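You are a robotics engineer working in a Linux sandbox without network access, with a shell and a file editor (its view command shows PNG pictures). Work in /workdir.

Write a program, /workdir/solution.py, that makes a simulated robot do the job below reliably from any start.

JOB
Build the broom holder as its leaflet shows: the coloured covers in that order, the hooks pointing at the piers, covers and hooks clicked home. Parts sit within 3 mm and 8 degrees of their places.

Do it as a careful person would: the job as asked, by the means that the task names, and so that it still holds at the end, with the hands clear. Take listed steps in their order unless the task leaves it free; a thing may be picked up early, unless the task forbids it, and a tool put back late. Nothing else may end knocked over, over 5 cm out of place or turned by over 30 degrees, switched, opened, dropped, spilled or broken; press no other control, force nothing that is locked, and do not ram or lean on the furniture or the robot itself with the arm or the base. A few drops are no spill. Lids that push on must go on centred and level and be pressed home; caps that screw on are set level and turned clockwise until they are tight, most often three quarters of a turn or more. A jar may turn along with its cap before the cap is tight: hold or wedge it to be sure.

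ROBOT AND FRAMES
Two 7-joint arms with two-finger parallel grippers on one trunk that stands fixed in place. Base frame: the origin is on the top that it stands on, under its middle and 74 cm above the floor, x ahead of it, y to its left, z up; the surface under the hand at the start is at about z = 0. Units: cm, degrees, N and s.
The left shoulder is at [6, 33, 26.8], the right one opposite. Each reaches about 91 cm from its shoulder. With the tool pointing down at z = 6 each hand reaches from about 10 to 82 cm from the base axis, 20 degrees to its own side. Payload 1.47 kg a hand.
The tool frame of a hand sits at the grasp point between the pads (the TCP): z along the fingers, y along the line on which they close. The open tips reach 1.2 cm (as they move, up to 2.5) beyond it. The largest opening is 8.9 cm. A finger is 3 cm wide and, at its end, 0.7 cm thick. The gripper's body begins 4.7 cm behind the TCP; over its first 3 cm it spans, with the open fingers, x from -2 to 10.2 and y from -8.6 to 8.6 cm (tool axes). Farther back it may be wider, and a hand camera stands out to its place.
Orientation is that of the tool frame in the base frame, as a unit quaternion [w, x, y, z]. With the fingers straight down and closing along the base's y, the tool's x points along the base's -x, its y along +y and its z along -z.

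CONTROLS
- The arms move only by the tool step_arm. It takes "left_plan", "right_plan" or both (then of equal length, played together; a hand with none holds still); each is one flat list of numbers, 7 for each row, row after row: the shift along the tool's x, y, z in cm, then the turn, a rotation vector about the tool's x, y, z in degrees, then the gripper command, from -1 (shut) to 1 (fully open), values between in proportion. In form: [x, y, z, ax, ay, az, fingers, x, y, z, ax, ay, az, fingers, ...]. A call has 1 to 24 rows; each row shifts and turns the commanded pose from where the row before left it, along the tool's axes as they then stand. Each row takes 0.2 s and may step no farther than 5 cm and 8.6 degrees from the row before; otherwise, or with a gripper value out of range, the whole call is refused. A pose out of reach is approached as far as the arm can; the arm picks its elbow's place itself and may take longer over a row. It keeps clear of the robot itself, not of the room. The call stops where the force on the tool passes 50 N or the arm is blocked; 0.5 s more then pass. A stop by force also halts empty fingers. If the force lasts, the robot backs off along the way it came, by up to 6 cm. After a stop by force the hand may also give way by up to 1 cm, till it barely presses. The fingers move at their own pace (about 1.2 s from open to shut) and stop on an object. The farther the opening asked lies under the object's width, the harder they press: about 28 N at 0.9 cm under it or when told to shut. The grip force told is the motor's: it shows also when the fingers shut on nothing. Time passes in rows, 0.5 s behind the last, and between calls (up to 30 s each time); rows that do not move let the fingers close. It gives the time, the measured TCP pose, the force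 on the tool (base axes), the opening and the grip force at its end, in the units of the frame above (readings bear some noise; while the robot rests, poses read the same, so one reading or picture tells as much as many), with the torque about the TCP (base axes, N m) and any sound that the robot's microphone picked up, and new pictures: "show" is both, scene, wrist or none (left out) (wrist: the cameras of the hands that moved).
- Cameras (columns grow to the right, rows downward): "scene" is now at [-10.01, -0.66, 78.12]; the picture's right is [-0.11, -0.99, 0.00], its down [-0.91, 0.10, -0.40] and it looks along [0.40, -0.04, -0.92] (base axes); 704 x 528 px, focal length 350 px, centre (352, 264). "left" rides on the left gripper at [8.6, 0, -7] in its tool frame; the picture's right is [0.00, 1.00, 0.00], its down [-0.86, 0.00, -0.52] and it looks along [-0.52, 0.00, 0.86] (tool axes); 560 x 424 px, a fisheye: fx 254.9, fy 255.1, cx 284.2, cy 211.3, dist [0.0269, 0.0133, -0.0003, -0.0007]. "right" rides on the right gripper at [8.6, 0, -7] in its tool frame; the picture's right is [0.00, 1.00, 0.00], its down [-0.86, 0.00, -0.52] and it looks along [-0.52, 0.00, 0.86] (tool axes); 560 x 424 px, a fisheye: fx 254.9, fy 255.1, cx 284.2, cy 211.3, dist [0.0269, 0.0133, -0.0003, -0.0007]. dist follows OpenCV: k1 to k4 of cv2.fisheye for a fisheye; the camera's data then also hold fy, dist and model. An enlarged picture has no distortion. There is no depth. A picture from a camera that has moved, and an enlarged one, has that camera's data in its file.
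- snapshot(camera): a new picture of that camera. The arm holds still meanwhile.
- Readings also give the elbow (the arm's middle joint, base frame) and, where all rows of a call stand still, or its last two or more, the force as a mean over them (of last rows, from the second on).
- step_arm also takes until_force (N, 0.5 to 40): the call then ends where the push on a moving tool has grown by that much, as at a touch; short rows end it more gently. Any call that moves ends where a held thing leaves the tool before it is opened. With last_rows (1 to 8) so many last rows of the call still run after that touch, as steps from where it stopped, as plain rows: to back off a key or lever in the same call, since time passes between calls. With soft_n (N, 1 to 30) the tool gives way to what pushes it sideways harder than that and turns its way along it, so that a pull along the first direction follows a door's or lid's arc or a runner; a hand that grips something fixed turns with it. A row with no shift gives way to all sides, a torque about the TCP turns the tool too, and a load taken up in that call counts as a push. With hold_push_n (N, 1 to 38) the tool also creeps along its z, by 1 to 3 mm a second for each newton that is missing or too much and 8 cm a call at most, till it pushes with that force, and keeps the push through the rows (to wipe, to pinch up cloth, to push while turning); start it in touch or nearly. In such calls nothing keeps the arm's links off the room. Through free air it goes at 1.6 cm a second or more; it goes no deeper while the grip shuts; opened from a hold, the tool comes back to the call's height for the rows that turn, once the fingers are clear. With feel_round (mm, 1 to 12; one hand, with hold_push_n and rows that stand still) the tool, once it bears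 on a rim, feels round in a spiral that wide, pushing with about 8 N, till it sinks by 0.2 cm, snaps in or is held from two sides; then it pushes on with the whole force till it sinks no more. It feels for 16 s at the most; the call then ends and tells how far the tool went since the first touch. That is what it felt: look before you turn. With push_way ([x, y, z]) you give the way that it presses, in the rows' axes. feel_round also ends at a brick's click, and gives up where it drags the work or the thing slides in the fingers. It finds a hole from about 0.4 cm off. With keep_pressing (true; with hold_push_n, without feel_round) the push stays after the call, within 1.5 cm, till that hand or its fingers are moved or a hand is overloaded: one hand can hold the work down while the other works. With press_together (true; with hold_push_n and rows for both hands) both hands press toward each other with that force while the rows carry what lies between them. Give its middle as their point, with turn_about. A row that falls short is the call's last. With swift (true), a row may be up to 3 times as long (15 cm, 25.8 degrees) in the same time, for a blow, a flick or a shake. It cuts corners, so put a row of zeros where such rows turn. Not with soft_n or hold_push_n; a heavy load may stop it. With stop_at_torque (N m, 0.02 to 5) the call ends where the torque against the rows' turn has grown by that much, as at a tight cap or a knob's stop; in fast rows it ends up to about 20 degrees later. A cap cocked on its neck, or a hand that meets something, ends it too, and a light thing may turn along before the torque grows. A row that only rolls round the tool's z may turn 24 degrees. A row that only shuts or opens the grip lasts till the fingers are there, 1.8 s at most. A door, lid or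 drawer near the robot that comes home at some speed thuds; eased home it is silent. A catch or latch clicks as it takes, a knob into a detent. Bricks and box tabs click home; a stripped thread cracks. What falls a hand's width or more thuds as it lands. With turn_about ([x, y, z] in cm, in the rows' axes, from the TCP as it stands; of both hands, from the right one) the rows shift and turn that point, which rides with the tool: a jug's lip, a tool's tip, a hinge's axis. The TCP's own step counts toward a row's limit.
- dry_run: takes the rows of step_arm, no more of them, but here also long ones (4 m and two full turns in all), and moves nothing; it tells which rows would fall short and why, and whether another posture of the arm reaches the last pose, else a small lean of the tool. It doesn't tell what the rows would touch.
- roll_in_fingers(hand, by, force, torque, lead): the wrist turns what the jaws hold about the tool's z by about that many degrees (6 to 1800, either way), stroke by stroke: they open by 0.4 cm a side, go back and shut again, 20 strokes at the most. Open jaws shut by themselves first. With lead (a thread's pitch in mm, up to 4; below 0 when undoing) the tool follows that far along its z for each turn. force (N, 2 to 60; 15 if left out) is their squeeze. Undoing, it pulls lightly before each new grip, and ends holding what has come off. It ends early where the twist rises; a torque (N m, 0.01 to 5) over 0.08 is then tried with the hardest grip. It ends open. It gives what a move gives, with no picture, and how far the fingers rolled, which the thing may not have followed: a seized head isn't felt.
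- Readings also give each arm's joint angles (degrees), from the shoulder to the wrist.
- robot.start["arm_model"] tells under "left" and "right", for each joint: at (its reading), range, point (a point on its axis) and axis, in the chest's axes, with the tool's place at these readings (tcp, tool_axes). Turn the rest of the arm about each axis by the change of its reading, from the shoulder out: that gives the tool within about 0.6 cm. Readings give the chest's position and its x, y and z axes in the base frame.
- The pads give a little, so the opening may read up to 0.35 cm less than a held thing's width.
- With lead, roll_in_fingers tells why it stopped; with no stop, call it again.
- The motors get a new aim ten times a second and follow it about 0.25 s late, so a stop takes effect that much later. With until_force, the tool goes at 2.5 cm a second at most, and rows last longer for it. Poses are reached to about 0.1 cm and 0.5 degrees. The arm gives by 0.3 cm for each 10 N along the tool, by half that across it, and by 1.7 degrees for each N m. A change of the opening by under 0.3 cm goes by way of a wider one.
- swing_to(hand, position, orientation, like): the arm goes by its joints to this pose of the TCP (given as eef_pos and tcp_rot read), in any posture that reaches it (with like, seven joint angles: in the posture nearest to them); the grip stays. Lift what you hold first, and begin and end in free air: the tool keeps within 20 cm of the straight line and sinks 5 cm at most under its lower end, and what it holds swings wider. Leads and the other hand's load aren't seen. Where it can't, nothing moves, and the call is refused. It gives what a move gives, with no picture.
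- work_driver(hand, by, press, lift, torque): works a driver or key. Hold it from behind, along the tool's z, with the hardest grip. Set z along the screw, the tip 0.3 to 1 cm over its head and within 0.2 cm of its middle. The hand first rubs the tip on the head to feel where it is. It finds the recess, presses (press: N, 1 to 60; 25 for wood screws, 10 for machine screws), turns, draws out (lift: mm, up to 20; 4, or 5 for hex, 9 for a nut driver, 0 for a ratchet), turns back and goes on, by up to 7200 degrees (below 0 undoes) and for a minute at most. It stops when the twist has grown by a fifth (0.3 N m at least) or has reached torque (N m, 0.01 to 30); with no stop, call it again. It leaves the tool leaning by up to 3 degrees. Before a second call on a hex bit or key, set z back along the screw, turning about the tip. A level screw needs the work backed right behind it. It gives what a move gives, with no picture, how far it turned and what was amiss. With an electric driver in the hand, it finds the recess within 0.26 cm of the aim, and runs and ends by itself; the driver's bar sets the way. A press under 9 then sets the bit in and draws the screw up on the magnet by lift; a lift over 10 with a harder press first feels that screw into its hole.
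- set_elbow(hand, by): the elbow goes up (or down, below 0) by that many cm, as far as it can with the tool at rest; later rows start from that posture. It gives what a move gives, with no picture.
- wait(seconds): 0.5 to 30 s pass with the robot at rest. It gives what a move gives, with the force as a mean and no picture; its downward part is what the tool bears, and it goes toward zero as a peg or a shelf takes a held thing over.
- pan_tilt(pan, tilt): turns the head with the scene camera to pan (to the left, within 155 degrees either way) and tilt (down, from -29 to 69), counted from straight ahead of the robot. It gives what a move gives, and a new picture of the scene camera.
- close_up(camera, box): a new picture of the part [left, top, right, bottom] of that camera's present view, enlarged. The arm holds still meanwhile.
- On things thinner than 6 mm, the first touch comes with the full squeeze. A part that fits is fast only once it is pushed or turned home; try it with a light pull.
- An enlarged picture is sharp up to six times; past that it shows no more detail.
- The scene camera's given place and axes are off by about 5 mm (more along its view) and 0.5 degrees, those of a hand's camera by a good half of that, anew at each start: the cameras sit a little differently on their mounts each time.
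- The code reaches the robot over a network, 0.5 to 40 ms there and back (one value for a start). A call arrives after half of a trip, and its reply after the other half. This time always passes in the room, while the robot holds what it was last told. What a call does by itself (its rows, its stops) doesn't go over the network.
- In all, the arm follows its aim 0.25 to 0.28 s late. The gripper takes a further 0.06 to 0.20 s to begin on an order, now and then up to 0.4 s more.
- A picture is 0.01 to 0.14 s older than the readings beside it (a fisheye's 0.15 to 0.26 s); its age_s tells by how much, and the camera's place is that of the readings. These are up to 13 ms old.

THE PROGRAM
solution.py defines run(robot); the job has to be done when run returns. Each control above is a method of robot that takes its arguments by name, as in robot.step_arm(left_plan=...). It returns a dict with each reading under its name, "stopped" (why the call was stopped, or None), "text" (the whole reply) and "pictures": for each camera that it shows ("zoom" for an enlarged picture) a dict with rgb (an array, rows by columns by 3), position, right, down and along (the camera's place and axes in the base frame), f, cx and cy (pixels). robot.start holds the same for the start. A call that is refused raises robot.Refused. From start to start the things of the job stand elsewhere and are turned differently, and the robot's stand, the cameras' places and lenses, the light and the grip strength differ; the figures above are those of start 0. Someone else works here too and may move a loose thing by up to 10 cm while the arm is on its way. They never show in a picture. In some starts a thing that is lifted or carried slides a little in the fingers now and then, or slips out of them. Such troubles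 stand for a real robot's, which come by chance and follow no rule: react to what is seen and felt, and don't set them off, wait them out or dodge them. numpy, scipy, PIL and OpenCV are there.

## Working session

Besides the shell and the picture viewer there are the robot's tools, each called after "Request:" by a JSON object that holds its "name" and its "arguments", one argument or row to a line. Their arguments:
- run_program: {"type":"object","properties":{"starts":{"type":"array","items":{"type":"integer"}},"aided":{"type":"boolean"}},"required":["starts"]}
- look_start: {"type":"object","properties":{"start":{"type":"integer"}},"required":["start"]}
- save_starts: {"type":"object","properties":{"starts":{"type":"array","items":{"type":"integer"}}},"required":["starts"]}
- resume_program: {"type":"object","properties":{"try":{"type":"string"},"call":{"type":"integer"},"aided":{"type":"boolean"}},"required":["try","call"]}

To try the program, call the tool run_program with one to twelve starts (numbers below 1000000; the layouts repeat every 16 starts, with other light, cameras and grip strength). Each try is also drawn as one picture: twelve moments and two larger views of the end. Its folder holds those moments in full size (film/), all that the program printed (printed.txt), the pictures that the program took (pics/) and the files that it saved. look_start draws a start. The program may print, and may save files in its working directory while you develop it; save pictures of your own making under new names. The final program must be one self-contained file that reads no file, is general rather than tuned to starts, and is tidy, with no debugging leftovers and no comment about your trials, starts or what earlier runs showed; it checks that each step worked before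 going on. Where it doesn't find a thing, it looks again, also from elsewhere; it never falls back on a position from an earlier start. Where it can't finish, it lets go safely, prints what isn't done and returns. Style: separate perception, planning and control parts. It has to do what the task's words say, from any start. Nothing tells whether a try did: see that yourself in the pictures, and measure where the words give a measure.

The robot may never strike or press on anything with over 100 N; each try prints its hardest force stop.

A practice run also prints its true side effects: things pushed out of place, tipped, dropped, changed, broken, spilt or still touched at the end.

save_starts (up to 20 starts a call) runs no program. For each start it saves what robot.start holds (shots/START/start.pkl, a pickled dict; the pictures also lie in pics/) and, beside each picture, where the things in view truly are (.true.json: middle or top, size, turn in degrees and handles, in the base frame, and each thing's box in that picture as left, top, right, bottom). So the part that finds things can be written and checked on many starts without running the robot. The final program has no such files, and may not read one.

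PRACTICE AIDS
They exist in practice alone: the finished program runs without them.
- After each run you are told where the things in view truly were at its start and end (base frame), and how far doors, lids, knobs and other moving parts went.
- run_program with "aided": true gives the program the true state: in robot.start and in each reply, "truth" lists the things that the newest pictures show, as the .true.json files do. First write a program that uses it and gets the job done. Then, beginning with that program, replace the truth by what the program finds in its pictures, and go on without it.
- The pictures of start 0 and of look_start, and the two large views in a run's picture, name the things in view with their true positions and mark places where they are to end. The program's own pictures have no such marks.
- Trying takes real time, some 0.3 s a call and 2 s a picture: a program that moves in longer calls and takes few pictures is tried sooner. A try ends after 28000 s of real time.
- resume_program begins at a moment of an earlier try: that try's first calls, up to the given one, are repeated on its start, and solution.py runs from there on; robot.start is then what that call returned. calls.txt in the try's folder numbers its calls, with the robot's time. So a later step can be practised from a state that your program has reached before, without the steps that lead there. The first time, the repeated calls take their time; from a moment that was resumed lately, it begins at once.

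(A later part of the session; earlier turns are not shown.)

```bash
cd /workdir; cat src/c_edges.py
```

```text
# --------------------------------------------------------------------------
# Perception 1: pictures, and fitting the edges of a known shape to them
# --------------------------------------------------------------------------

class Lens:
    """A pinhole or fisheye lens; points are in the camera's own frame."""

    def __init__(self, picture):
        self.f = np.array([picture['f'], picture.get('fy', picture['f'])])
        self.centre = np.array([picture['cx'], picture['cy']]) - 0.5
        self.bend = np.append(np.asarray(picture['dist'])[3::-1], 1.0) if picture.get('model') == 'fisheye' else None

    def project(self, points):
        if self.bend is None:
            return self.f * points[..., :2] / np.maximum(points[..., 2:], 1e-3) + self.centre
        aside = np.linalg.norm(points[..., :2], axis=-1, keepdims=True) + 1e-9
        angle = np.minimum(np.arctan2(aside, points[..., 2:]), 1.6)
        return self.f * angle * np.polyval(self.bend, angle ** 2) * points[..., :2] / aside + self.centre

    def rays(self, pixels):
        flat = (pixels - self.centre) / self.f
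        if self.bend is not None:
            angle = radius = np.linalg.norm(flat, axis=-1, keepdims=True) + 1e-9
            for _ in range(6):
                angle = radius / np.polyval(self.bend, angle ** 2)
            flat = flat * np.tan(np.minimum(angle, 1.5)) / radius
        return np.concatenate([flat, np.ones_like(flat[..., :1])], -1)


class HandCamera:
    """What is known of a hand's camera: its pose on the tool, and the hue that it sees on the table."""

    def __init__(self, picture, tool):
        along = unit(np.array(picture['along']))
        down = unit(np.cross(along, picture['right']))
        self.mount = self.given = inverse(tool) @ frame(np.cross(down, along), down, along, picture['position'])
        self.lens, self.size = Lens(picture), np.array(picture['rgb'].shape[1::-1])
        self.table_hue = np.zeros(2)


class View:
    """A hand camera's picture, with the tool pose that it was taken from and the solids that screen it."""

    def __init__(self, picture, tool, source, screens=()):
        self.image = cv2.GaussianBlur(picture['rgb'].astype(np.float32), (0, 0), 0.8)
        self.lens = Lens(picture)
        self.size = np.array(self.image.shape[1::-1])
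        self.tool, self.source, self.screens = tool, source, list(screens)

    @property
    def camera(self):
        return self.tool @ self.source.mount

    def project(self, points):
        return self.lens.project(carry(inverse(self.camera), points))

    def rays(self, pixels):
        """Directions (base axes) through the pixels, each one cm long along the camera's axis."""
        return self.lens.rays(pixels) @ self.camera[:3, :3].T

    def scale(self, point):
        """Pixels per cm at this point."""
        local = carry(inverse(self.camera), point)
        return self.lens.f[0] / max(local[2] if self.lens.bend is None else np.linalg.norm(local), 1.0)

    def inside(self, pixels, margin=0.0):
        framed = ((pixels >= margin) & (pixels <= self.size - 1 - margin)).all(-1)
        if self.lens.bend is None:
            return framed
        return framed & (np.linalg.norm((pixels - self.lens.centre) / self.lens.f, axis=-1) < 1.08)

    def hidden(self, solids, pixels, depth=np.inf):
        origin, rays = self.camera[:3, 3], self.rays(pixels)
        hit = np.zeros(len(pixels), bool)
        for solid in solids:
            hit |= solid.meets(origin, rays, depth)
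        return hit


def lookup(image, pixels):
    """Bilinear samples of an image at an array of pixels with two leading axes."""
    return cv2.remap(image, pixels.astype(np.float32), None, cv2.INTER_LINEAR, borderMode=cv2.BORDER_REPLICATE)


def trace(view, T, corners, spacing):
    """Points along the outline of convex corners as the view sees it, with outward normals."""
    flat = view.project(carry(T, corners))
    a = cv2.convexHull(flat.astype(np.float32), returnPoints=False)[:, 0]
    b = np.roll(a, -1)
    length = np.linalg.norm(flat[b] - flat[a], axis=1) + 1e-9
    end = np.cumsum(length)
    count = int(np.clip(end[-1] / spacing, 8, 160))
    s = (np.arange(count) + 0.5) * end[-1] / count
    k = np.searchsorted(end, s)
    points = corners[b[k]] + ((end[k] - s) / length[k])[:, None] * (corners[a[k]] - corners[b[k]])
    along = (flat[b[k]] - flat[a[k]]) / length[k, None]
    return points, np.column_stack([along[:, 1], -along[:, 0]])


def expected_edges(view, shape, T, others=(), spacing=5.0):
    """The shape's edges that the view should show: points (shape frame), normals and contrasts."""
    own, camera = placed(shape.solids, T), view.camera
    front = list(others) + view.screens
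    found = [(np.zeros((0, 3)), np.zeros((0, 2)), np.zeros(0))]
    outlines = [] if shape.contrast is None else [(s.corners, None, shape.contrast) for s in shape.solids]
    for corners, facing, contrast in outlines + shape.marks:
        if facing is not None and unit(camera[:3, 3] - carry(T, corners.mean(0))) @ T[:3, :3] @ facing < 0.25:
            continue
        points, normals = trace(view, T, corners, spacing)
        found.append((points, normals, np.full(len(points), contrast + (10 if facing is None else 0))))
    points, normals, contrast = (np.concatenate(column) for column in zip(*found))
    rim = contrast > 5
    world = carry(T, points)
    pixels, depth = view.project(world), carry(inverse(camera), world)[:, 2]
    keep = view.inside(pixels, 4) & (depth > 1)
    keep &= ~view.hidden(own, pixels + 2.5 * normals * rim[:, None], np.where(rim, np.inf, depth - 0.25))
    keep &= ~view.hidden(front, pixels + 2.5 * normals, depth - 0.25)
    return points[keep], normals[keep], (contrast - 10 * rim)[keep]


def edge_strength(view, pixels, normals, contrast):
    """How sharply the colour changes across edges, for rows of pixels with one column for each edge.

    A contrast of 1 asks for a darker inside, -1 for a lighter one, 0 for any change.
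    """
    inner, outer = (lookup(view.image, pixels + side * normals) for side in (-1.2, 1.2))
    change = (outer - inner) / np.sqrt(0.5 * (outer + inner).mean(-1, keepdims=True) + 10) / 8
    light = change.mean(-1)
    hue = np.linalg.norm(change - light[..., None], axis=-1)
    signed = light * contrast
    return np.where(contrast == 0, np.abs(light), np.maximum(signed, -0.3 * signed)) + hue


class Sighting:
    """The edges that one view shows within some reach (cm) of where a shape's edges are expected."""

    FAINT = 0.035

    def __init__(self, view, shape, T, reach, others=()):
        self.view = view
        self.points, self.normals, contrast = expected_edges(view, shape, T, others)
        self.scale = view.scale(T[:3, 3])
        self.target = view.project(carry(T, self.points))
        self.strength = np.zeros(len(self.points))
        if not len(self.points):
            return
        span = int(np.clip(reach * self.scale, 3, 60))
        steps = np.arange(-span - 1.0, span + 2)
        s = edge_strength(view, self.target + steps[:, None, None] * self.normals, self.normals, contrast).T
        left, middle, right = s[:, :-2], s[:, 1:-1], s[:, 2:]
        merit = np.sqrt(middle) * ((middle >= left) & (middle >= right)) * (1 - 0.5 * (steps[1:-1] / span) ** 2)
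        best = np.arange(len(s)), merit.argmax(1)
        fine = 0.5 * (right[best] - left[best]) / np.maximum(2 * middle[best] - left[best] - right[best], 1e-6)
        self.target = self.target + (steps[1:-1][best[1]] + np.clip(fine, -0.5, 0.5))[:, None] * self.normals
        self.strength = np.where(merit[best] > 0, middle[best], 0)

    def errors(self, T):
        """Edge errors (cm), their weights, the points and the errors' slopes by the points."""
        world = carry(T, self.points)
        probes = world + 0.01 * np.vstack([np.zeros(3), np.eye(3)])[:, None]
        error = ((self.view.project(probes) - self.target) * self.normals).sum(-1) / self.scale
        weight = np.clip(self.strength / self.FAINT - 0.7, 0, 2) / 2
        return error[0], weight, world, (error[1:] - error[0]).T / 0.01

    def agreement(self, T):
        """For each expected edge point, how well (0 to 1) the picture bears it out."""
        error, weight, _, _ = self.errors(T)
        return np.minimum(2 * weight, 1) * np.exp(-0.5 * (error / (0.025 + 0.6 / self.scale)) ** 2)


def level_doubt(sideways, upward, yaw):
    return [sideways, sideways, upward, 0.02, 0.02, yaw]


def pose_slopes(world, slope, origin):
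    return np.hstack([slope, np.radians(np.cross(world - origin, slope))])


def fit_shape(views, shape, T, doubt, reaches=(0.4, 0.2, 0.1, 0.06), others=()):
    """The pose near T whose edges best match the views, and the share of its edges that were seen.

    doubt gives how far T may be off, along and about the base axes, or a full 6 x 6 stiffness.
    """
    stiffness = np.diag(1 / np.square(doubt)) if np.ndim(doubt) == 1 else doubt
    guess = T
    for reach in reaches:
        sightings = [Sighting(view, shape, T, reach, others) for view in views]
        for _ in range(4):
            H, g = stiffness.copy(), stiffness @ difference(T, guess)
            for sighting in sightings:
                error, weight, world, slope = sighting.errors(T)
                J = pose_slopes(world, slope, T[:3, 3])
                weight = weight / (1 + (error / (0.3 * reach)) ** 2) ** 2 / (0.05 + 0.5 * reach) ** 2
                H += J.T @ (weight[:, None] * J)
                g += J.T @ (weight * error)
            T = nudge(T, -np.linalg.solve(H, g))
    seen = np.concatenate([sighting.agreement(T) for sighting in sightings])
    return T, seen.sum() / max(len(seen), 25)


def edges_shown(views, shape, T, offsets, play, others=(), spacing=8.0):
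    """For each view, and T shifted by each of the offsets: the strengths of the shape's edges, give or take some play."""
    for view in views:
        points, normals, contrast = expected_edges(view, shape, T, others, spacing)
        if len(points):
            pixels, aside = view.project(carry(T, points) + offsets[:, None]), play * view.scale(T[:3, 3])
            yield np.max([edge_strength(view, pixels + side * normals, normals, contrast) for side in (-aside, 0, aside)], 0)


def grid(radius, count):
    return np.mgrid[-radius:radius:count * 1j, -radius:radius:count * 1j, :1].reshape(3, -1).T


def slid(views, shape, T, radius, others=()):
    """T shifted sideways, within a radius, to where the views show most of the shape's edges."""
    offsets = grid(radius, 21)
    score = -1e-3 * np.linalg.norm(offsets, axis=1)
    for strength in edges_shown(views, shape, T, offsets, 0.03 * radius, others):
        score += np.minimum(strength, 0.2).sum(1)
    return shift(*offsets[score.argmax()]) @ T


def calibrate(views, shapes, poses, starts=None):
    """Fit the pose of the views' camera on its hand together with the poses of shapes that stand on the table.

    starts gives, for each view, where that view alone shows the shapes.  Gives their poses and the share of edges seen.
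    """
    source, count = views[0].source, len(shapes)
    stiffness = np.diag(1 / np.square([0.3] * 3 + [0.4] * 3 + level_doubt(5, 0.001, 10) * count))
    priors = [source.given] + [shift(0, 0, -T[2, 3]) @ T for T in poses]
    for stage, reach in enumerate((0.4, 0.25, 0.12, 0.06, 0.06)):
        rough = starts and not stage
        sightings = [(k, Sighting(view, shapes[k], starts[n][k] if rough else poses[k], reach))
                     for n, view in enumerate(views) for k in range(count)]
        for tolerance in (2.0, 1.0, 0.5, 0.25, 0.12) if rough else (0.3 * reach,) * 4:
            H = stiffness.copy()
            g = stiffness @ np.concatenate([difference(T, prior) for T, prior in zip([source.mount, *poses], priors)])
            for k, sighting in sightings:
                error, weight, world, slope = sighting.errors(poses[k])
                axes, eye = sighting.view.tool[:3, :3], sighting.view.camera[:3, 3]
                J = np.zeros((len(error), count + 1, 6))
                J[:, 0] = (-pose_slopes(world, slope, eye).reshape(-1, 3) @ axes).reshape(-1, 6)
                J[:, k + 1] = pose_slopes(world, slope, poses[k][:3, 3])
                J = J.reshape(len(error), len(H))
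                weight = weight / (1 + (error / tolerance) ** 2) ** 2 / (0.05 + 0.5 * reach) ** 2
                H += J.T @ (weight[:, None] * J)
                g += J.T @ (weight * error)
            steps = -np.linalg.solve(H, g).reshape(-1, 6)
            source.mount, *poses = (nudge(T, step) for T, step in zip([source.mount, *poses], steps))
    return poses, np.concatenate([sighting.agreement(poses[k]) for k, sighting in sightings]).mean()
```

```bash
cd /workdir; cat src/d_search.py src/e_world.py
```

```text
# --------------------------------------------------------------------------
# Perception 2: colours, and finding things in a top view made of many pictures
# --------------------------------------------------------------------------

def ramp(value, zero, one):
    return np.clip((value - zero) / (one - zero), 0, 1)


def log_colours(view):
    """Log brightness, redness and blueness of every pixel."""
    red, green, blue = np.log(view.image + 4).transpose(2, 0, 1)
    return np.dstack([green, red - green, blue - green])


def open_pixels(view, solids=()):
    """Which pixels show neither the hand nor one of these solids."""
    coarse = np.mgrid[2:view.size[1]:4, 2:view.size[0]:4][::-1].transpose(1, 2, 0)
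    pixels = coarse.reshape(-1, 2).astype(float)
    shut = view.hidden(view.screens + list(solids), pixels) | ~view.inside(pixels)
    shut = ndimage.binary_dilation(shut.reshape(coarse.shape[:2]), iterations=2)
    return cv2.resize((~shut).astype(np.float32), tuple(view.size), interpolation=cv2.INTER_NEAREST)


def learn_table_hue(views):
    """Set each camera's table hue from wide views, which mostly show the table."""
    for source in {view.source for view in views}:
        hues = [log_colours(view)[open_pixels(view) > 0][::7, 1:] for view in views if view.source is source]
        hues = np.vstack(hues)
        source.table_hue = np.median(hues, 0)
        for radius in (0.1, 0.05, 0.05):
            source.table_hue = np.median(hues[np.linalg.norm(hues - source.table_hue, axis=1) < radius], 0)


class Tints:
    """A picture's colours relative to the table's, and how much (0 to 1) each pixel looks like a material."""

    TRAY_LIGHT, TRAY_HUE = -0.3, np.array([-0.18, 0.27])

    def __init__(self, view, screens=()):
        self.view, self.open = view, open_pixels(view, screens)
        colours = log_colours(view)
        hue = colours[..., 1:] - view.source.table_hue
        light = colours[..., 0]
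        table, tray = ((np.linalg.norm(hue - h, axis=-1) < 0.06) & (self.open > 0) for h in (0, self.TRAY_HUE))
        levels = np.concatenate([light[table], light[tray] - self.TRAY_LIGHT, [np.median(light)]])
        self.light = (light - np.percentile(levels, 60)).astype(np.float32)
        self.red, self.blue = hue.astype(np.float32).transpose(2, 0, 1)

    def oddness(self):
        """How much each pixel differs from what is round it; steel has no colour of its own, but shows so."""
        view = self.view
        shrink = min(1.0, 10 * (view.camera[2, 3] + 1) / view.lens.f[0])
        small = cv2.resize(view.image, None, fx=shrink, fy=shrink, interpolation=cv2.INTER_AREA)
        change = np.abs(np.log((small + 4) / (cv2.medianBlur(small.round().astype(np.uint8), 23) + 4.0))).mean(-1)
        return cv2.resize(ndimage.grey_closing(change, 4), tuple(view.size)).astype(np.float32)

    def of(self, material):
        light, red, blue = self.light, self.red, self.blue
        cool, grey = blue - red, np.hypot(red + 0.06, blue - 0.14)
        factors = {
            'tray': lambda: (ramp(cool, 0.24, 0.36), ramp(cool, 0.85, 0.7), ramp(blue, 0.05, 0.15)),
            'white': lambda: (ramp(light + 2 * blue, 0.15, 0.35), ramp(cool, 0.3, 0.2), ramp(light, -0.3, -0.1)),
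            'wood': lambda: (ramp(red, 0.15, 0.3), ramp(blue, -0.05, -0.15), ramp(red + blue, -0.4, -0.2)),
            'black': lambda: (ramp(light + 4 * np.clip(grey, 0.02, 0.11), 0.02, -0.22), ramp(grey, 0.24, 0.14)),
            'dark': lambda: (ramp(light + 4 * np.clip(grey, 0.02, 0.16), 0.0, -0.4), ramp(cool + 0.2 * light, 0.32, 0.18),
                             ramp(red, 0.5, 0.3)),
            'steel': lambda: (ramp(self.oddness(), 0.03, 0.12),),
            'red': lambda: (ramp(red, 0.3, 0.55), ramp(red + blue, 0.3, 0.5)),
            'yellow': lambda: (ramp(blue, -0.25, -0.45), ramp(red, -0.15, 0), ramp(red + blue, -0.1, -0.3)),
            'green': lambda: (ramp(red, -0.2, -0.4), ramp(blue, 0.1, 0)),
            'blue': lambda: (ramp(blue, 0.36, 0.48), ramp(light, -1.2, -0.9))}
        return functools.reduce(np.multiply, factors[material]())


class TopView:
    """The table from above, put together from many views."""

    STEP = 0.25
    CORNER, SIZE = np.array([-4.0, -74.0]), (304, 592)

    def __init__(self, views, screens):
        self.views = views
        self.tints = [Tints(view, screens) for view in views]
        self.cells = self.CORNER + self.STEP * np.moveaxis(np.indices(self.SIZE), 0, -1)

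    def layers(self, z, *materials):
        """How much each cell at this height looks like each material; 0 where too few views show it."""
        points = np.dstack([self.cells, np.full(self.SIZE, z)]).astype(np.float32)
        total, weights = np.zeros((len(materials), *self.SIZE), np.float32), np.zeros(self.SIZE, np.float32)
        for tints in self.tints:
            pixels, ray = tints.view.project(points), points - tints.view.camera[:3, 3]
            steep = (ray[..., 2] ** 2 / (ray ** 2).sum(-1)) ** 2
            weight = lookup(tints.open, pixels) * tints.view.inside(pixels) * steep
            total += [weight * lookup(tints.of(material), pixels) for material in materials]
            weights += weight
        return total / np.maximum(weights, 0.25)

    def footprint(self, solids, margin=0.0):
        """The cells under these solids, or within a margin of them."""
        mask = np.zeros(self.SIZE, np.uint8)
        for solid in solids:
            corners = np.round((solid.corners[:, :2] - self.CORNER) / self.STEP).astype(np.int32)
            cv2.fillConvexPoly(mask, cv2.convexHull(corners[:, ::-1].copy()), 1)
        return cv2.distanceTransform(1 - mask, cv2.DIST_L2, 3) * self.STEP <= margin

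    def peaks(self, score, least, apart, most):
        """The cells of the highest scores, some cm apart."""
        score, found = score.copy(), []
        while len(found) < most and score.max() > least:
            found.append(np.unravel_index(score.argmax(), score.shape))
            score[np.linalg.norm(self.cells - self.cells[found[-1]], axis=-1) < apart] = -np.inf
        return found

    def rectangles(self, layer, half, border, yaws, most, least=0.3):
        """Level poses at which a rectangle is filled by the layer and the border round it is not."""
        reach = int(np.hypot(*np.add(half, border)) / self.STEP) + 1
        window = self.STEP * np.moveaxis(np.mgrid[-reach:reach + 1, -reach:reach + 1], 0, -1)
        scores = []
        for yaw in yaws:
            out = (np.abs(window @ turn(Z, yaw)[:2, :2]) - half).max(-1)
            inner, outer = out < 0, (out >= 0) & (out < border)
            scores.append(cv2.filter2D(layer, -1, inner / inner.sum() - outer / outer.sum()))
        best = np.argmax(scores, 0)
        return [shift(*self.cells[cell], 0) @ turn(Z, yaws[best[cell]])
                for cell in self.peaks(np.max(scores, 0), least, 1.6 * min(half), most)]


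def best_fit(views, shape, guesses, doubt, reaches, others=()):
    """The best of the fits from some guesses: its pose (None without guesses) and its share of edges seen."""
    fits = [fit_shape(views, shape, guess, doubt, reaches, others) for guess in guesses]
    return max(fits, key=lambda fit: fit[1], default=(None, 0.0))


def both_ways(poses):
    return [T @ turn(Z, angle) for T in poses for angle in (0, 180)]


def find_leaflet(top):
    strips = top.rectangles(top.layers(1.5, 'white')[0], (2.0, 21.0), 2.0, np.arange(-24, 25, 2), 3, 0.15)
    guesses = [T @ shift(-2.5, 0, 0) for T in strips]
    return best_fit(top.views, LEAFLET, guesses, level_doubt(3, 0.05, 5), (2.0, 1.0, 0.5, 0.3))[0]


def align_rail(views, shape, T, radius):
    """The rail's pose near T, set by its outline and then by its details, and the share of the details' edges seen."""
    doubt, details = level_doubt(1, 0.001, 3), Shape(shape.solids, None, shape.marks[1:])
    T = fit_shape(views, shape, T, doubt, (0.6 * radius, 0.4))[0]
    T = fit_shape(views, shape, slid(views, details, T, radius), doubt, (0.4, 0.2, 0.1))[0]
    return T, fit_shape(views, details, T, doubt, (0.2,))[1]


def find_rail(top, shape=RAIL, last=None):
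    """The rail's pose, or None; each view has its own vote on how it lies.

    A rail that was seen before has not been turned round, but what is fitted to it blurs its outline.
    """
    layer = top.layers(2.5, 'white', 'wood', *() if last is None else ('black', *COLOURS)).max(0)
    guesses = both_ways(top.rectangles(layer, (19.5, 4.8), 1.5, np.arange(0, 180, 3), 2, 0.2))
    if last is not None:
        guesses = [best_fit(top.views, shape, [T @ shift(*offset) for offset in grid(2.2, 3)], level_doubt(2, 0.001, 4),
                            (1.2, 0.6, 0.3))[0] for T in guesses + [last] if T[:3, 0] @ last[:3, 0] > 0]
    votes = [sum(align_rail([view], shape, T, 2.0)[1] for view in top.views) for T in guesses]
    return align_rail(top.views, shape, guesses[np.argmax(votes)], 2.0)[0] if guesses else None


def find_trays(top):
    """The poses of the axles' tray and of the hooks' tray, or None."""
    guesses = top.rectangles(top.layers(1.2, 'tray')[0], TRAY_HALF, 1.5, np.arange(0, 180, 3), 2)
    if len(guesses) < 2:
        return None
    fits = [[best_fit(top.views, shape, both_ways([guess]), level_doubt(1, 0.005, 3), (0.8, 0.5, 0.3, 0.2))
             for guess in guesses] for shape in TRAYS]
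    k = int(fits[1][1][1] + fits[0][0][1] < fits[1][0][1] + fits[0][1][1])
    return fits[0][k][0], fits[1][1 - k][0]


def read_leaflet(views, leaflet):
    """The covers' colours from left to right in the leaflet's plan view, or None."""
    step = 0.1
    cells = np.mgrid[27:41.5:step, 1.5:8:step, :1][..., 0].transpose(1, 2, 0)
    points = carry(leaflet @ SHEET, cells)
    total, weights = np.zeros((len(COLOURS), *cells.shape[:2])), np.zeros(cells.shape[:2])
    for view in views:
        tints, pixels = Tints(view), view.project(points)
        weight = lookup(tints.open, pixels) * view.inside(pixels) * view.scale(points.mean((0, 1))) ** 4
        total += [weight * lookup(tints.of(colour), pixels) for colour in COLOURS]
        weights += weight
    maps = ndimage.gaussian_filter(total / np.maximum(weights, 1), (0, 0.3 / step, 0.3 / step))
    spots = np.array([cells[np.unravel_index(layer.argmax(), layer.shape)][:2] for layer in maps])
    order = np.argsort(spots[:, 0])
    in_a_row = np.ptp(spots[:, 1]) < 1.0 and np.diff(spots[order, 0]).min() > 1.2
    return [COLOURS[k] for k in order] if in_a_row and maps.max((1, 2)).min() > 0.25 else None


def find_cloths(top, free):
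    """Flat hulls round the coloured patches that are too large to be covers."""
    coloured = (top.layers(1.0, 'yellow', 'green', 'red').max(0) > 0.5) & free
    labels, count = ndimage.label(ndimage.binary_opening(coloured, iterations=2))
    patches = [top.cells[labels == k + 1] for k in range(count)]
    return [Solid([[*cell, z] for cell in patch[ConvexHull(patch).vertices] for z in (0, 2.5)])
            for patch in patches if len(patch) * top.STEP ** 2 > 50]


def long_streaks(layer, length):
    """The part of a layer that runs on straight for this many cells."""
    streaks = np.zeros_like(layer)
    for angle in np.radians(np.arange(0, 180, 6)):
        reach = np.round(length / 2 * np.array([np.cos(angle), np.sin(angle)])).astype(int)
        line = np.zeros((length + 1, length + 1), np.uint8)
        cv2.line(line, tuple((length // 2 - reach).tolist()), tuple((length // 2 + reach).tolist()), 1)
        streaks = np.maximum(streaks, cv2.morphologyEx(layer, cv2.MORPH_OPEN, line))
    return streaks


def find_spots(top, material, free, most):
    """Points at which something small of a material may be, the likeliest first."""
    heights = np.array([0.9, 1.6, 2.6, 3.6])
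    layers = np.array([ndimage.gaussian_filter(top.layers(z, material)[0], 0.45 / top.STEP) for z in heights])
    score = (layers.max(0) + layers.mean(0)) / 2
    score -= long_streaks(score, 40)
    score *= free & (score == ndimage.maximum_filter(score, 5))
    return [np.append(top.cells[cell], np.average(heights, weights=layers[:, cell[0], cell[1]] ** 2))
            for cell in top.peaks(score, 0.18, 2.6, most)]


class Volume:
    """How much the space round a point looks like a material from all views at once."""

    STEP, SIZE = 0.15, np.array([64, 64, 64])

    def __init__(self, views, material, point, others):
        self.corner = np.append(point[:2] - self.STEP * self.SIZE[:2] / 2, max(point[2] - 5, -0.3))
        self.points = self.corner + self.STEP * np.moveaxis(np.indices(self.SIZE), 0, -1)
        flat = self.points.reshape(self.SIZE[0], -1, 3)
        total, weights = np.zeros((2, *flat.shape[:2]))
        for view in views:
            tints, pixels = Tints(view), view.project(flat)
            weight = lookup(tints.open, pixels) * view.inside(pixels)
            total += weight * np.log(0.15 + 0.85 * lookup(cv2.blur(tints.of(material), (3, 3)), pixels))
            weights += weight
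        values = np.exp(total / np.maximum(weights, 1)) * (weights > 1.5)
        self.values = values.reshape(self.SIZE).astype(np.float32)
        self.put(others, 0.35)
        self.values[self.points[..., 2] < -0.1] = -1

    def put(self, solids, value):
        self.values[Obstacles(solids).clearance(self.points, 0.1, table=False) < 0] = value

    def fill(self, axes, places, points):
        """The mean value at some points, for each of the axes (3 x 3) with each of its places."""
        world = (points @ axes.transpose(0, 2, 1))[:, None] + (places - self.corner)[..., None, :]
        i, j, k = np.moveaxis(np.clip(np.rint(world / self.STEP).astype(np.int32), 0, self.SIZE - 1), -1, 0)
        return self.values[i, j, k].mean(-1)

    def poses(self, kind, most):
        """Some distinct poses in which a part fills the volume best, with how well they do."""
        core, body = core_and_body(kind.shape)
        lattice, values = self.points[8:-8:2, 8:-8:2, ::2].reshape(-1, 3), self.values[8:-8:2, 8:-8:2, ::2].ravel()
        places = lattice[np.argsort(-values)[:min(400, max((values > 0.6).sum(), 20))]]
        axes = distinct_turns(kind)
        coarse = np.vstack([self.fill(some, places[None], body[::len(body) // 32]) for some in np.array_split(axes, 12)])
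        random, found = np.random.default_rng(0), []
        for k in np.argsort(-coarse.max(1))[:30]:
            R, place = axes[k], places[coarse[k].argmax()]
            for scale in (1, 1, 0.7, 0.5, 0.35, 0.25):
                spread = scale * random.normal(size=(80, 6)) * (np.arange(80) > 0)[:, None]
                Rs, moved = Rotation.from_rotvec(0.12 * spread[:, 3:]).as_matrix() @ R, place + 0.13 * spread[:, :3]
                fills = self.fill(Rs, moved[:, None], body)[:, 0]
                R, place = Rs[fills.argmax()], moved[fills.argmax()]
            found.append((fills.max(), frame(*R.T, place) @ shift(*-core)))
        return distinct(kind, found, most)


def misfit(kind, A, B):
    """How far apart the middles of two poses of a part are, and by what angle they differ at the least."""
    traces = np.einsum('sij,ij->s', A[:3, :3] @ kind.symmetries[:, :3, :3], B[:3, :3])
    angle = np.degrees(np.arccos(np.clip((traces.max() - 1) / 2, -1, 1)))
    if len(kind.symmetries) > 4:
        angle = np.degrees(np.arccos(min(abs(A[:3, 2] @ B[:3, 2]), 1)))
    return np.linalg.norm(carry(A, kind.shape.middle) - carry(B, kind.shape.middle)), angle


def alike(kind, A, B, distance, angle):
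    return (np.array(misfit(kind, A, B)) < (distance, angle)).all()


def distinct(kind, scored, most):
    """The best of some scored poses of a part, without those that are like a better one."""
    best = []
    for score, T in sorted(scored, key=lambda item: -item[0]):
        if len(best) < most and all(not alike(kind, T, other, 0.5, 20) for _, other in best):
            best.append((score, T))
    return best


@functools.lru_cache(maxsize=None)
def core_and_body(shape):
    """A point deep in the shape, and points just under its surface, counted from that point."""
    points = [p + 0.1 * unit(solid.corners.mean(0) - p) for solid in shape.solids for p in [skin(solid, 0.5)]]
    core = shape.middle * Z
    return core, np.vstack(points) - core


@functools.lru_cache(maxsize=None)
def distinct_turns(kind):
    """Turns that come within about 15 degrees of every way in which the part can lie."""
    tips = [turn(Z, yaw) @ turn(X, tilt) for tilt in range(0, 181, 18)
            for yaw in np.arange(0, 360, 360 / max(round(20 * np.sin(np.radians(tilt))), 1))
            if tilt <= 90 or len(kind.symmetries) == 1]
    spins = range(0, 720 // max(len(kind.symmetries), 2), 20)
    return np.array([(tip @ turn(Z, spin))[:3, :3] for tip in tips for spin in spins])


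FREE_DOUBT = [0.5, 0.5, 0.5, 12, 12, 12]


def axle_guesses(views, point, others, most=8):
    """Poses near a point in which an axle, standing or lying level, would have the edges that the views show."""
    around, offsets, found = Obstacles(others), grid(4.0, 55), []
    rests = [UPRIGHT] + [turn(Z, yaw) @ shift(0, 2.45, 0.4) @ turn(X, 90) for yaw in range(0, 180, 7)]
    for floor, rest in itertools.product((0.0, TRAY_FLOOR, PLATE_Z), rests):
        T = shift(*point[:2], floor) @ rest
        axis = carry(T, np.outer([0.3, 1.4, 2.45, 3.5, 4.6], Z)) + offsets[:, None]
        free = around.clearance(axis, 1.0).min(1) > 0.25
        free &= around.clearance(axis[:, 2] * [1, 1, 0] + Z * (floor - 0.1), 1.0) < 0
        if free.any():
            shown = edges_shown(views, AXLE, T, offsets[free], 0.05, spacing=22.0)
            score = sum(np.log(np.minimum(strength, 0.07).mean(1) + 0.01) for strength in shown) + np.zeros(free.sum())
            found += [(score[k], shift(*offsets[free][k]) @ T) for k in np.argsort(-score)[:6]]
    return [T for _, T in distinct(AXLES, found, most)]


def likeliest_pose(views, volume, kind, point, others):
    """The pose in which a part explains the views best, with its merit: from about 1 up, the part is there."""
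    core, body = core_and_body(kind.shape)

    def judged(guess):
        T, share = fit_shape(views, kind.shape, guess, FREE_DOUBT, (0.3, 0.2, 0.1, 0.06), others)
        fill = volume.fill(T[None, :3, :3], carry(T, core)[None, None], body)[0, 0]
        free = Obstacles(others).clearance(carry(T, core + body), 1.0).min()
        may_be_in_hole = abs(T[2, 2]) > 0.97 and carry(T, kind.shape.corners)[:, 2].min() > -0.15
        return share + 0.5 * fill - max(-free - 0.15, 0) * (not may_be_in_hole) - 0.3 * max(free - 0.3, 0), T

    guesses = [T for fill, T in volume.poses(kind, 5) if fill > 0.55]
    fits = [judged(T) for T in guesses + (axle_guesses(views, point, others) if kind is AXLES else [])]
    merit, T = max(fits, key=lambda fit: fit[0], default=(0, None))
    if merit > 0.65:
        variants = [turn(Z, angle) for angle in (-90, -55, -25, 25, 55, 90, 180) if kind is HOOKS]
        variants += [shift(0, 0, along) for along in (-1.0, -0.5, 0.5, 1.0) if kind is AXLES]
        fits += [judged(T @ variant) for variant in variants]
    return max(fits, key=lambda fit: fit[0], default=(0, None))


def find_parts(views, kinds, material, point, others):
    """Yield the kind and pose of each part that lies in any way near a point, from views from several sides."""
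    volume = Volume(views, material, point, others)
    while True:
        fits = [(*likeliest_pose(views, volume, kind, point, others), kind) for kind in kinds]
        merit, T, kind = max(fits, key=lambda fit: fit[0])
        if merit < (1.0 if kind is AXLES else 0.93):
            return
        yield kind, T
        others = others + placed(kind.shape.solids, T)
        volume.put([Solid(carry(T, kind.shape.middle + 1.15 * (kind.shape.corners - kind.shape.middle)))], 0)


def jaw_stiffness(tool, T, sideways, downward, angle):
    """How well a held part's pose is known: the jaws fix it, but for a slide along their faces and a turn between them."""
    x, y, z = tool[:3, :3].T
    swing = np.radians(np.cross(y, T[:3, 3] - carry(tool, (0, 0, 1.5))))
    modes = np.array([[*x * sideways, 0, 0, 0], [*z * sideways, 0, 0, 0], [*(y * y[2] - Z) * downward, 0, 0, 0],
                      [*swing * angle, *y * angle]])
    return np.linalg.inv(modes.T @ modes + np.diag(np.square([0.03] * 3 + [0.7] * 3)))


def shank_to_end(view, T):
    """The pose of a held axle, moved along itself till its free end is at the first edge on its smooth shank."""
    outward, middle = T[:3, 2] * np.sign(T[:3, 2] @ view.tool[:3, 2]), carry(T, AXLE.middle)
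    points, normals, contrast = expected_edges(view, AXLE, T, spacing=3.0)
    end = (np.abs(normals[:, 1]) > 0.8) & ((carry(T, points) - middle) @ outward > 0)
    if end.sum() < 4 or angle_between(outward, middle - view.camera[:3, 3]) < 18:
        return T
    slides = np.arange(-1.0, 2.2, 0.02)
    pixels = view.project(carry(T, points[end]) + slides[:, None, None] * outward)
    edges = np.median(edge_strength(view, pixels, normals[end], contrast[end]), 1) > 0.06
    return shift(*outward * (slides[edges.argmax()] + 0.06)) @ T if edges.any() and not edges[0] else T


def find_load(view, kind, guess, touched_at=None):
    """The pose of a held part; touched_at is the height that a touch suggests for it.

    A slide shows only in the edges that run across the picture, so these alone are judged.
    """
    pivot = view.tool @ shift(0, 0, 1.5)

    def fit(drop, angle):
        start = shift(0, 0, -drop) @ pivot @ turn(Y, angle) @ inverse(pivot) @ guess
        if kind is AXLES:
            start, doubts, reaches = shank_to_end(view, start), (0.02, 0.08, 0.7), (0.08, 0.05)
        else:
            doubts, reaches = (0.12, 0.3, 4) if drop or angle else (0.04, 0.3, 3), (0.3, 0.15, 0.08, 0.05)
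        T = fit_shape([view], kind.shape, start, jaw_stiffness(view.tool, start, *doubts), reaches)[0]
        sighting = Sighting(view, kind.shape, T, 0.05)
        across = sighting.normals[:, 1] ** 2 + 0.02
        merit = across @ sighting.agreement(T) / max(across.sum(), 5)
        if touched_at is not None:
            merit -= (1.5 if kind is AXLES else 0.3) * min(abs(T[2, 3] - touched_at), 0.5)
        return merit - 0.08 * bool(drop or angle) - 0.006 * abs(angle), T

    merit, T = fit(0, 0)
    if touched_at is None and (kind is AXLES or merit > 0.7):
        return T
    drops, angles = ([0], np.arange(-24, 25, 1.5)) if kind is AXLES else (np.arange(-1, 5) * 0.4, np.arange(-3, 4) * 7.5)
    return max([(merit, T), *itertools.starmap(fit, itertools.product(drops, angles))], key=lambda fit: fit[0])[1]


# --------------------------------------------------------------------------
# Perception 3: what is known of the table
# --------------------------------------------------------------------------

@dataclass(eq=False)
class Part:
    """A loose part and its pose, or a fitted one and its pose in the rail's frame."""

    kind: Kind
    pose: np.ndarray
    colour: str = ''

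    @property
    def name(self):
        return f'{self.colour} {self.kind.name}'.strip()

    @property
    def material(self):
        return self.colour or ('steel' if self.kind is AXLES else 'black')

    @property
    def middle(self):
        return carry(self.pose, self.kind.shape.middle)

    @property
    def solids(self):
        return placed(self.kind.shape.solids, self.pose)


class World:
    """The poses of everything on the table."""

    def __init__(self, fixtures):
        self.fixtures = fixtures
        self.leaflet = self.rail = self.order = None
        self.trays, self.cloths, self.loose, self.fitted = [], [], [], []

    def seats_for(self, kind, colour=''):
        """The empty seats for such a part, in the rail's frame."""
        taken = [part.pose for part in self.fitted if part.kind is kind]
        return [seat for k, seat in enumerate(kind.seats)
                if (not colour or self.order[k] == colour) and all(gap(seat, T)[0] > 2 for T in taken)]

    def lacking(self, kind, colour=''):
        """How many more such parts are needed than are known."""
        return len(self.seats_for(kind, colour)) - sum(part.kind is kind and part.colour == colour for part in self.loose)

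    def sought(self, material):
        """The kinds of this material of which parts are lacking."""
        return [kind for kind in MATERIALS[material][1] if self.lacking(kind, material * (kind is COVERS)) > 0]

    def add(self, part):
        """Note a part, unless it is not needed or is known already; one that sits in a seat counts as fitted."""
        known = self.lying() + placed([s for other in self.fitted if other.kind is part.kind for s in other.solids], self.rail)
        if self.lacking(part.kind, part.colour) <= 0 or any(solid.clearance(part.middle) < 0.3 for solid in known):
            return
        seats = [seat for seat in self.seats_for(part.kind, part.colour) if alike(part.kind, part.pose, self.rail @ seat, 0.25, 6)]
        if seats:
            self.fitted.append(Part(part.kind, seats[0], part.colour))
        else:
            self.loose.append(part)

    def by_leaflet(self, solids):
        """Solids given in the leaflet's frame; till it is found, it is taken to stand as near as it can."""
        return placed(solids, shift(42, 14, 0) if self.leaflet is None else self.leaflet)

    def tall_things(self):
        anywhere = Solid([[x, y, z] for x, z in ((0, 0), (15, 26), (20, 26), (20, 0)) for y in (-90, 90)])
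        return self.fixtures + self.by_leaflet(WALLS + ([anywhere] if self.leaflet is None else LEAFLET.solids))

    def assembly(self):
        """The rail with all that is fitted to it, as one shape."""
        tops = [(carry(part.pose, COVER_TOP), Z, 0) for part in self.fitted if part.kind is COVERS]
        return Shape(RAIL.solids + [solid for part in self.fitted for solid in part.solids], None, RAIL.marks + tops)

    def on_rail(self, without=None):
        return placed([solid for part in self.fitted if part is not without for solid in part.solids], self.rail)

    def lying(self, without=None):
        return [solid for part in self.loose if part is not without for solid in part.solids]

    def furnishings(self):
        return [solid for shape, T in zip((RAIL, *TRAYS), (self.rail, *self.trays)) for solid in placed(shape.solids, T)]

    def solids(self, without=None):
        """Everything hard whose shape is known."""
        return self.tall_things() + self.furnishings() + self.on_rail(without) + self.lying(without)

    def near(self, point, radius, without=None):
        """The solids that come within a radius of a point."""
        return [solid for solid in self.solids(without) if solid.clearance(point) < radius]

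    def floor(self, point):
        """The height of the rail's plate, of the tray's floor or of the table under a point."""
        levels = [(self.rail, PLATE_HALF, PLATE_Z)] + [(T, TRAY_HALF, TRAY_FLOOR) for T in self.trays]
        return next((z for T, half, z in levels if (np.abs(carry(inverse(T), point)[:2]) < half).all()), 0.0)

    def open_table(self, top):
        """The cells of a top view on which no known part and nothing tall is."""
        return ~top.footprint(self.tall_things() + self.on_rail(), 0.5) & ~top.footprint(self.lying(), 1.2)

    def hiding_places(self, top, material):
        """Points round which a lacking part of this material may be, the likeliest first."""
        free = self.open_table(top)
        if material != 'steel':
            return find_spots(top, material, free, 10)
        busy = [solid for solid in self.furnishings() if solid.corners[:, 2].max() > TRAY_RIM + 0.1] + self.cloths
        along_rail = list(carry(self.rail, [(x, 0, 4.5) for x in range(-18, 19, 6)]))
        along_rack = list(carry(self.trays[0], [(RACK_X, y, 2.5) for y in (-4.4, 4.4)]))
        return find_spots(top, material, free & ~top.footprint(busy, 1.0), 4) + along_rack + along_rail

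    def take_stock(self, top):
        """Find the cloths, the parts that still lie where they were, and those that stand as they are laid out."""
        before, self.loose = self.loose, []
        self.cloths = find_cloths(top, self.open_table(top) & ~top.footprint(self.furnishings()))
        for part in before:
            T, share = fit_shape(top.views, part.kind.shape, part.pose, level_doubt(0.1, 0.02, 2), (0.25, 0.15))
            if share > 0.4 and gap(T, part.pose)[0] < 0.3:
                self.add(part)
        self.add_level(top.views, AXLES, [self.trays[0] @ shift(RACK_X, y, 0) for y in RACK_AXLE_YS], 0.3)
        for colour, layer in zip(COLOURS, top.layers(1.2, *COLOURS)):
            guesses = top.rectangles(layer * self.open_table(top), (2.4, 1.9), 1.0, np.arange(0, 180, 10), 4, 0.2)
            self.add_level(top.views, COVERS, guesses, 1.0, colour)
        spots = find_spots(top, 'black', self.open_table(top), 16)
        self.add_level(top.views, ROLLERS, [shift(*spot[:2], 0) for spot in spots], 1.0)

    def add_level(self, views, kind, guesses, radius, colour=''):
        """Note the parts that stand level within a radius of some guesses."""
        fits = []
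        for guess in guesses:
            guess = slid(views, kind.shape, shift(0, 0, self.floor(guess[:3, 3])) @ guess, radius)
            fits.append(fit_shape(views, kind.shape, guess, level_doubt(radius, 0.01, 8), (0.5 * radius, 0.3, 0.2)))
        for T, share in sorted(fits, key=lambda fit: -fit[1]):
            if share > 0.48:
                self.add(Part(kind, T, colour))
```

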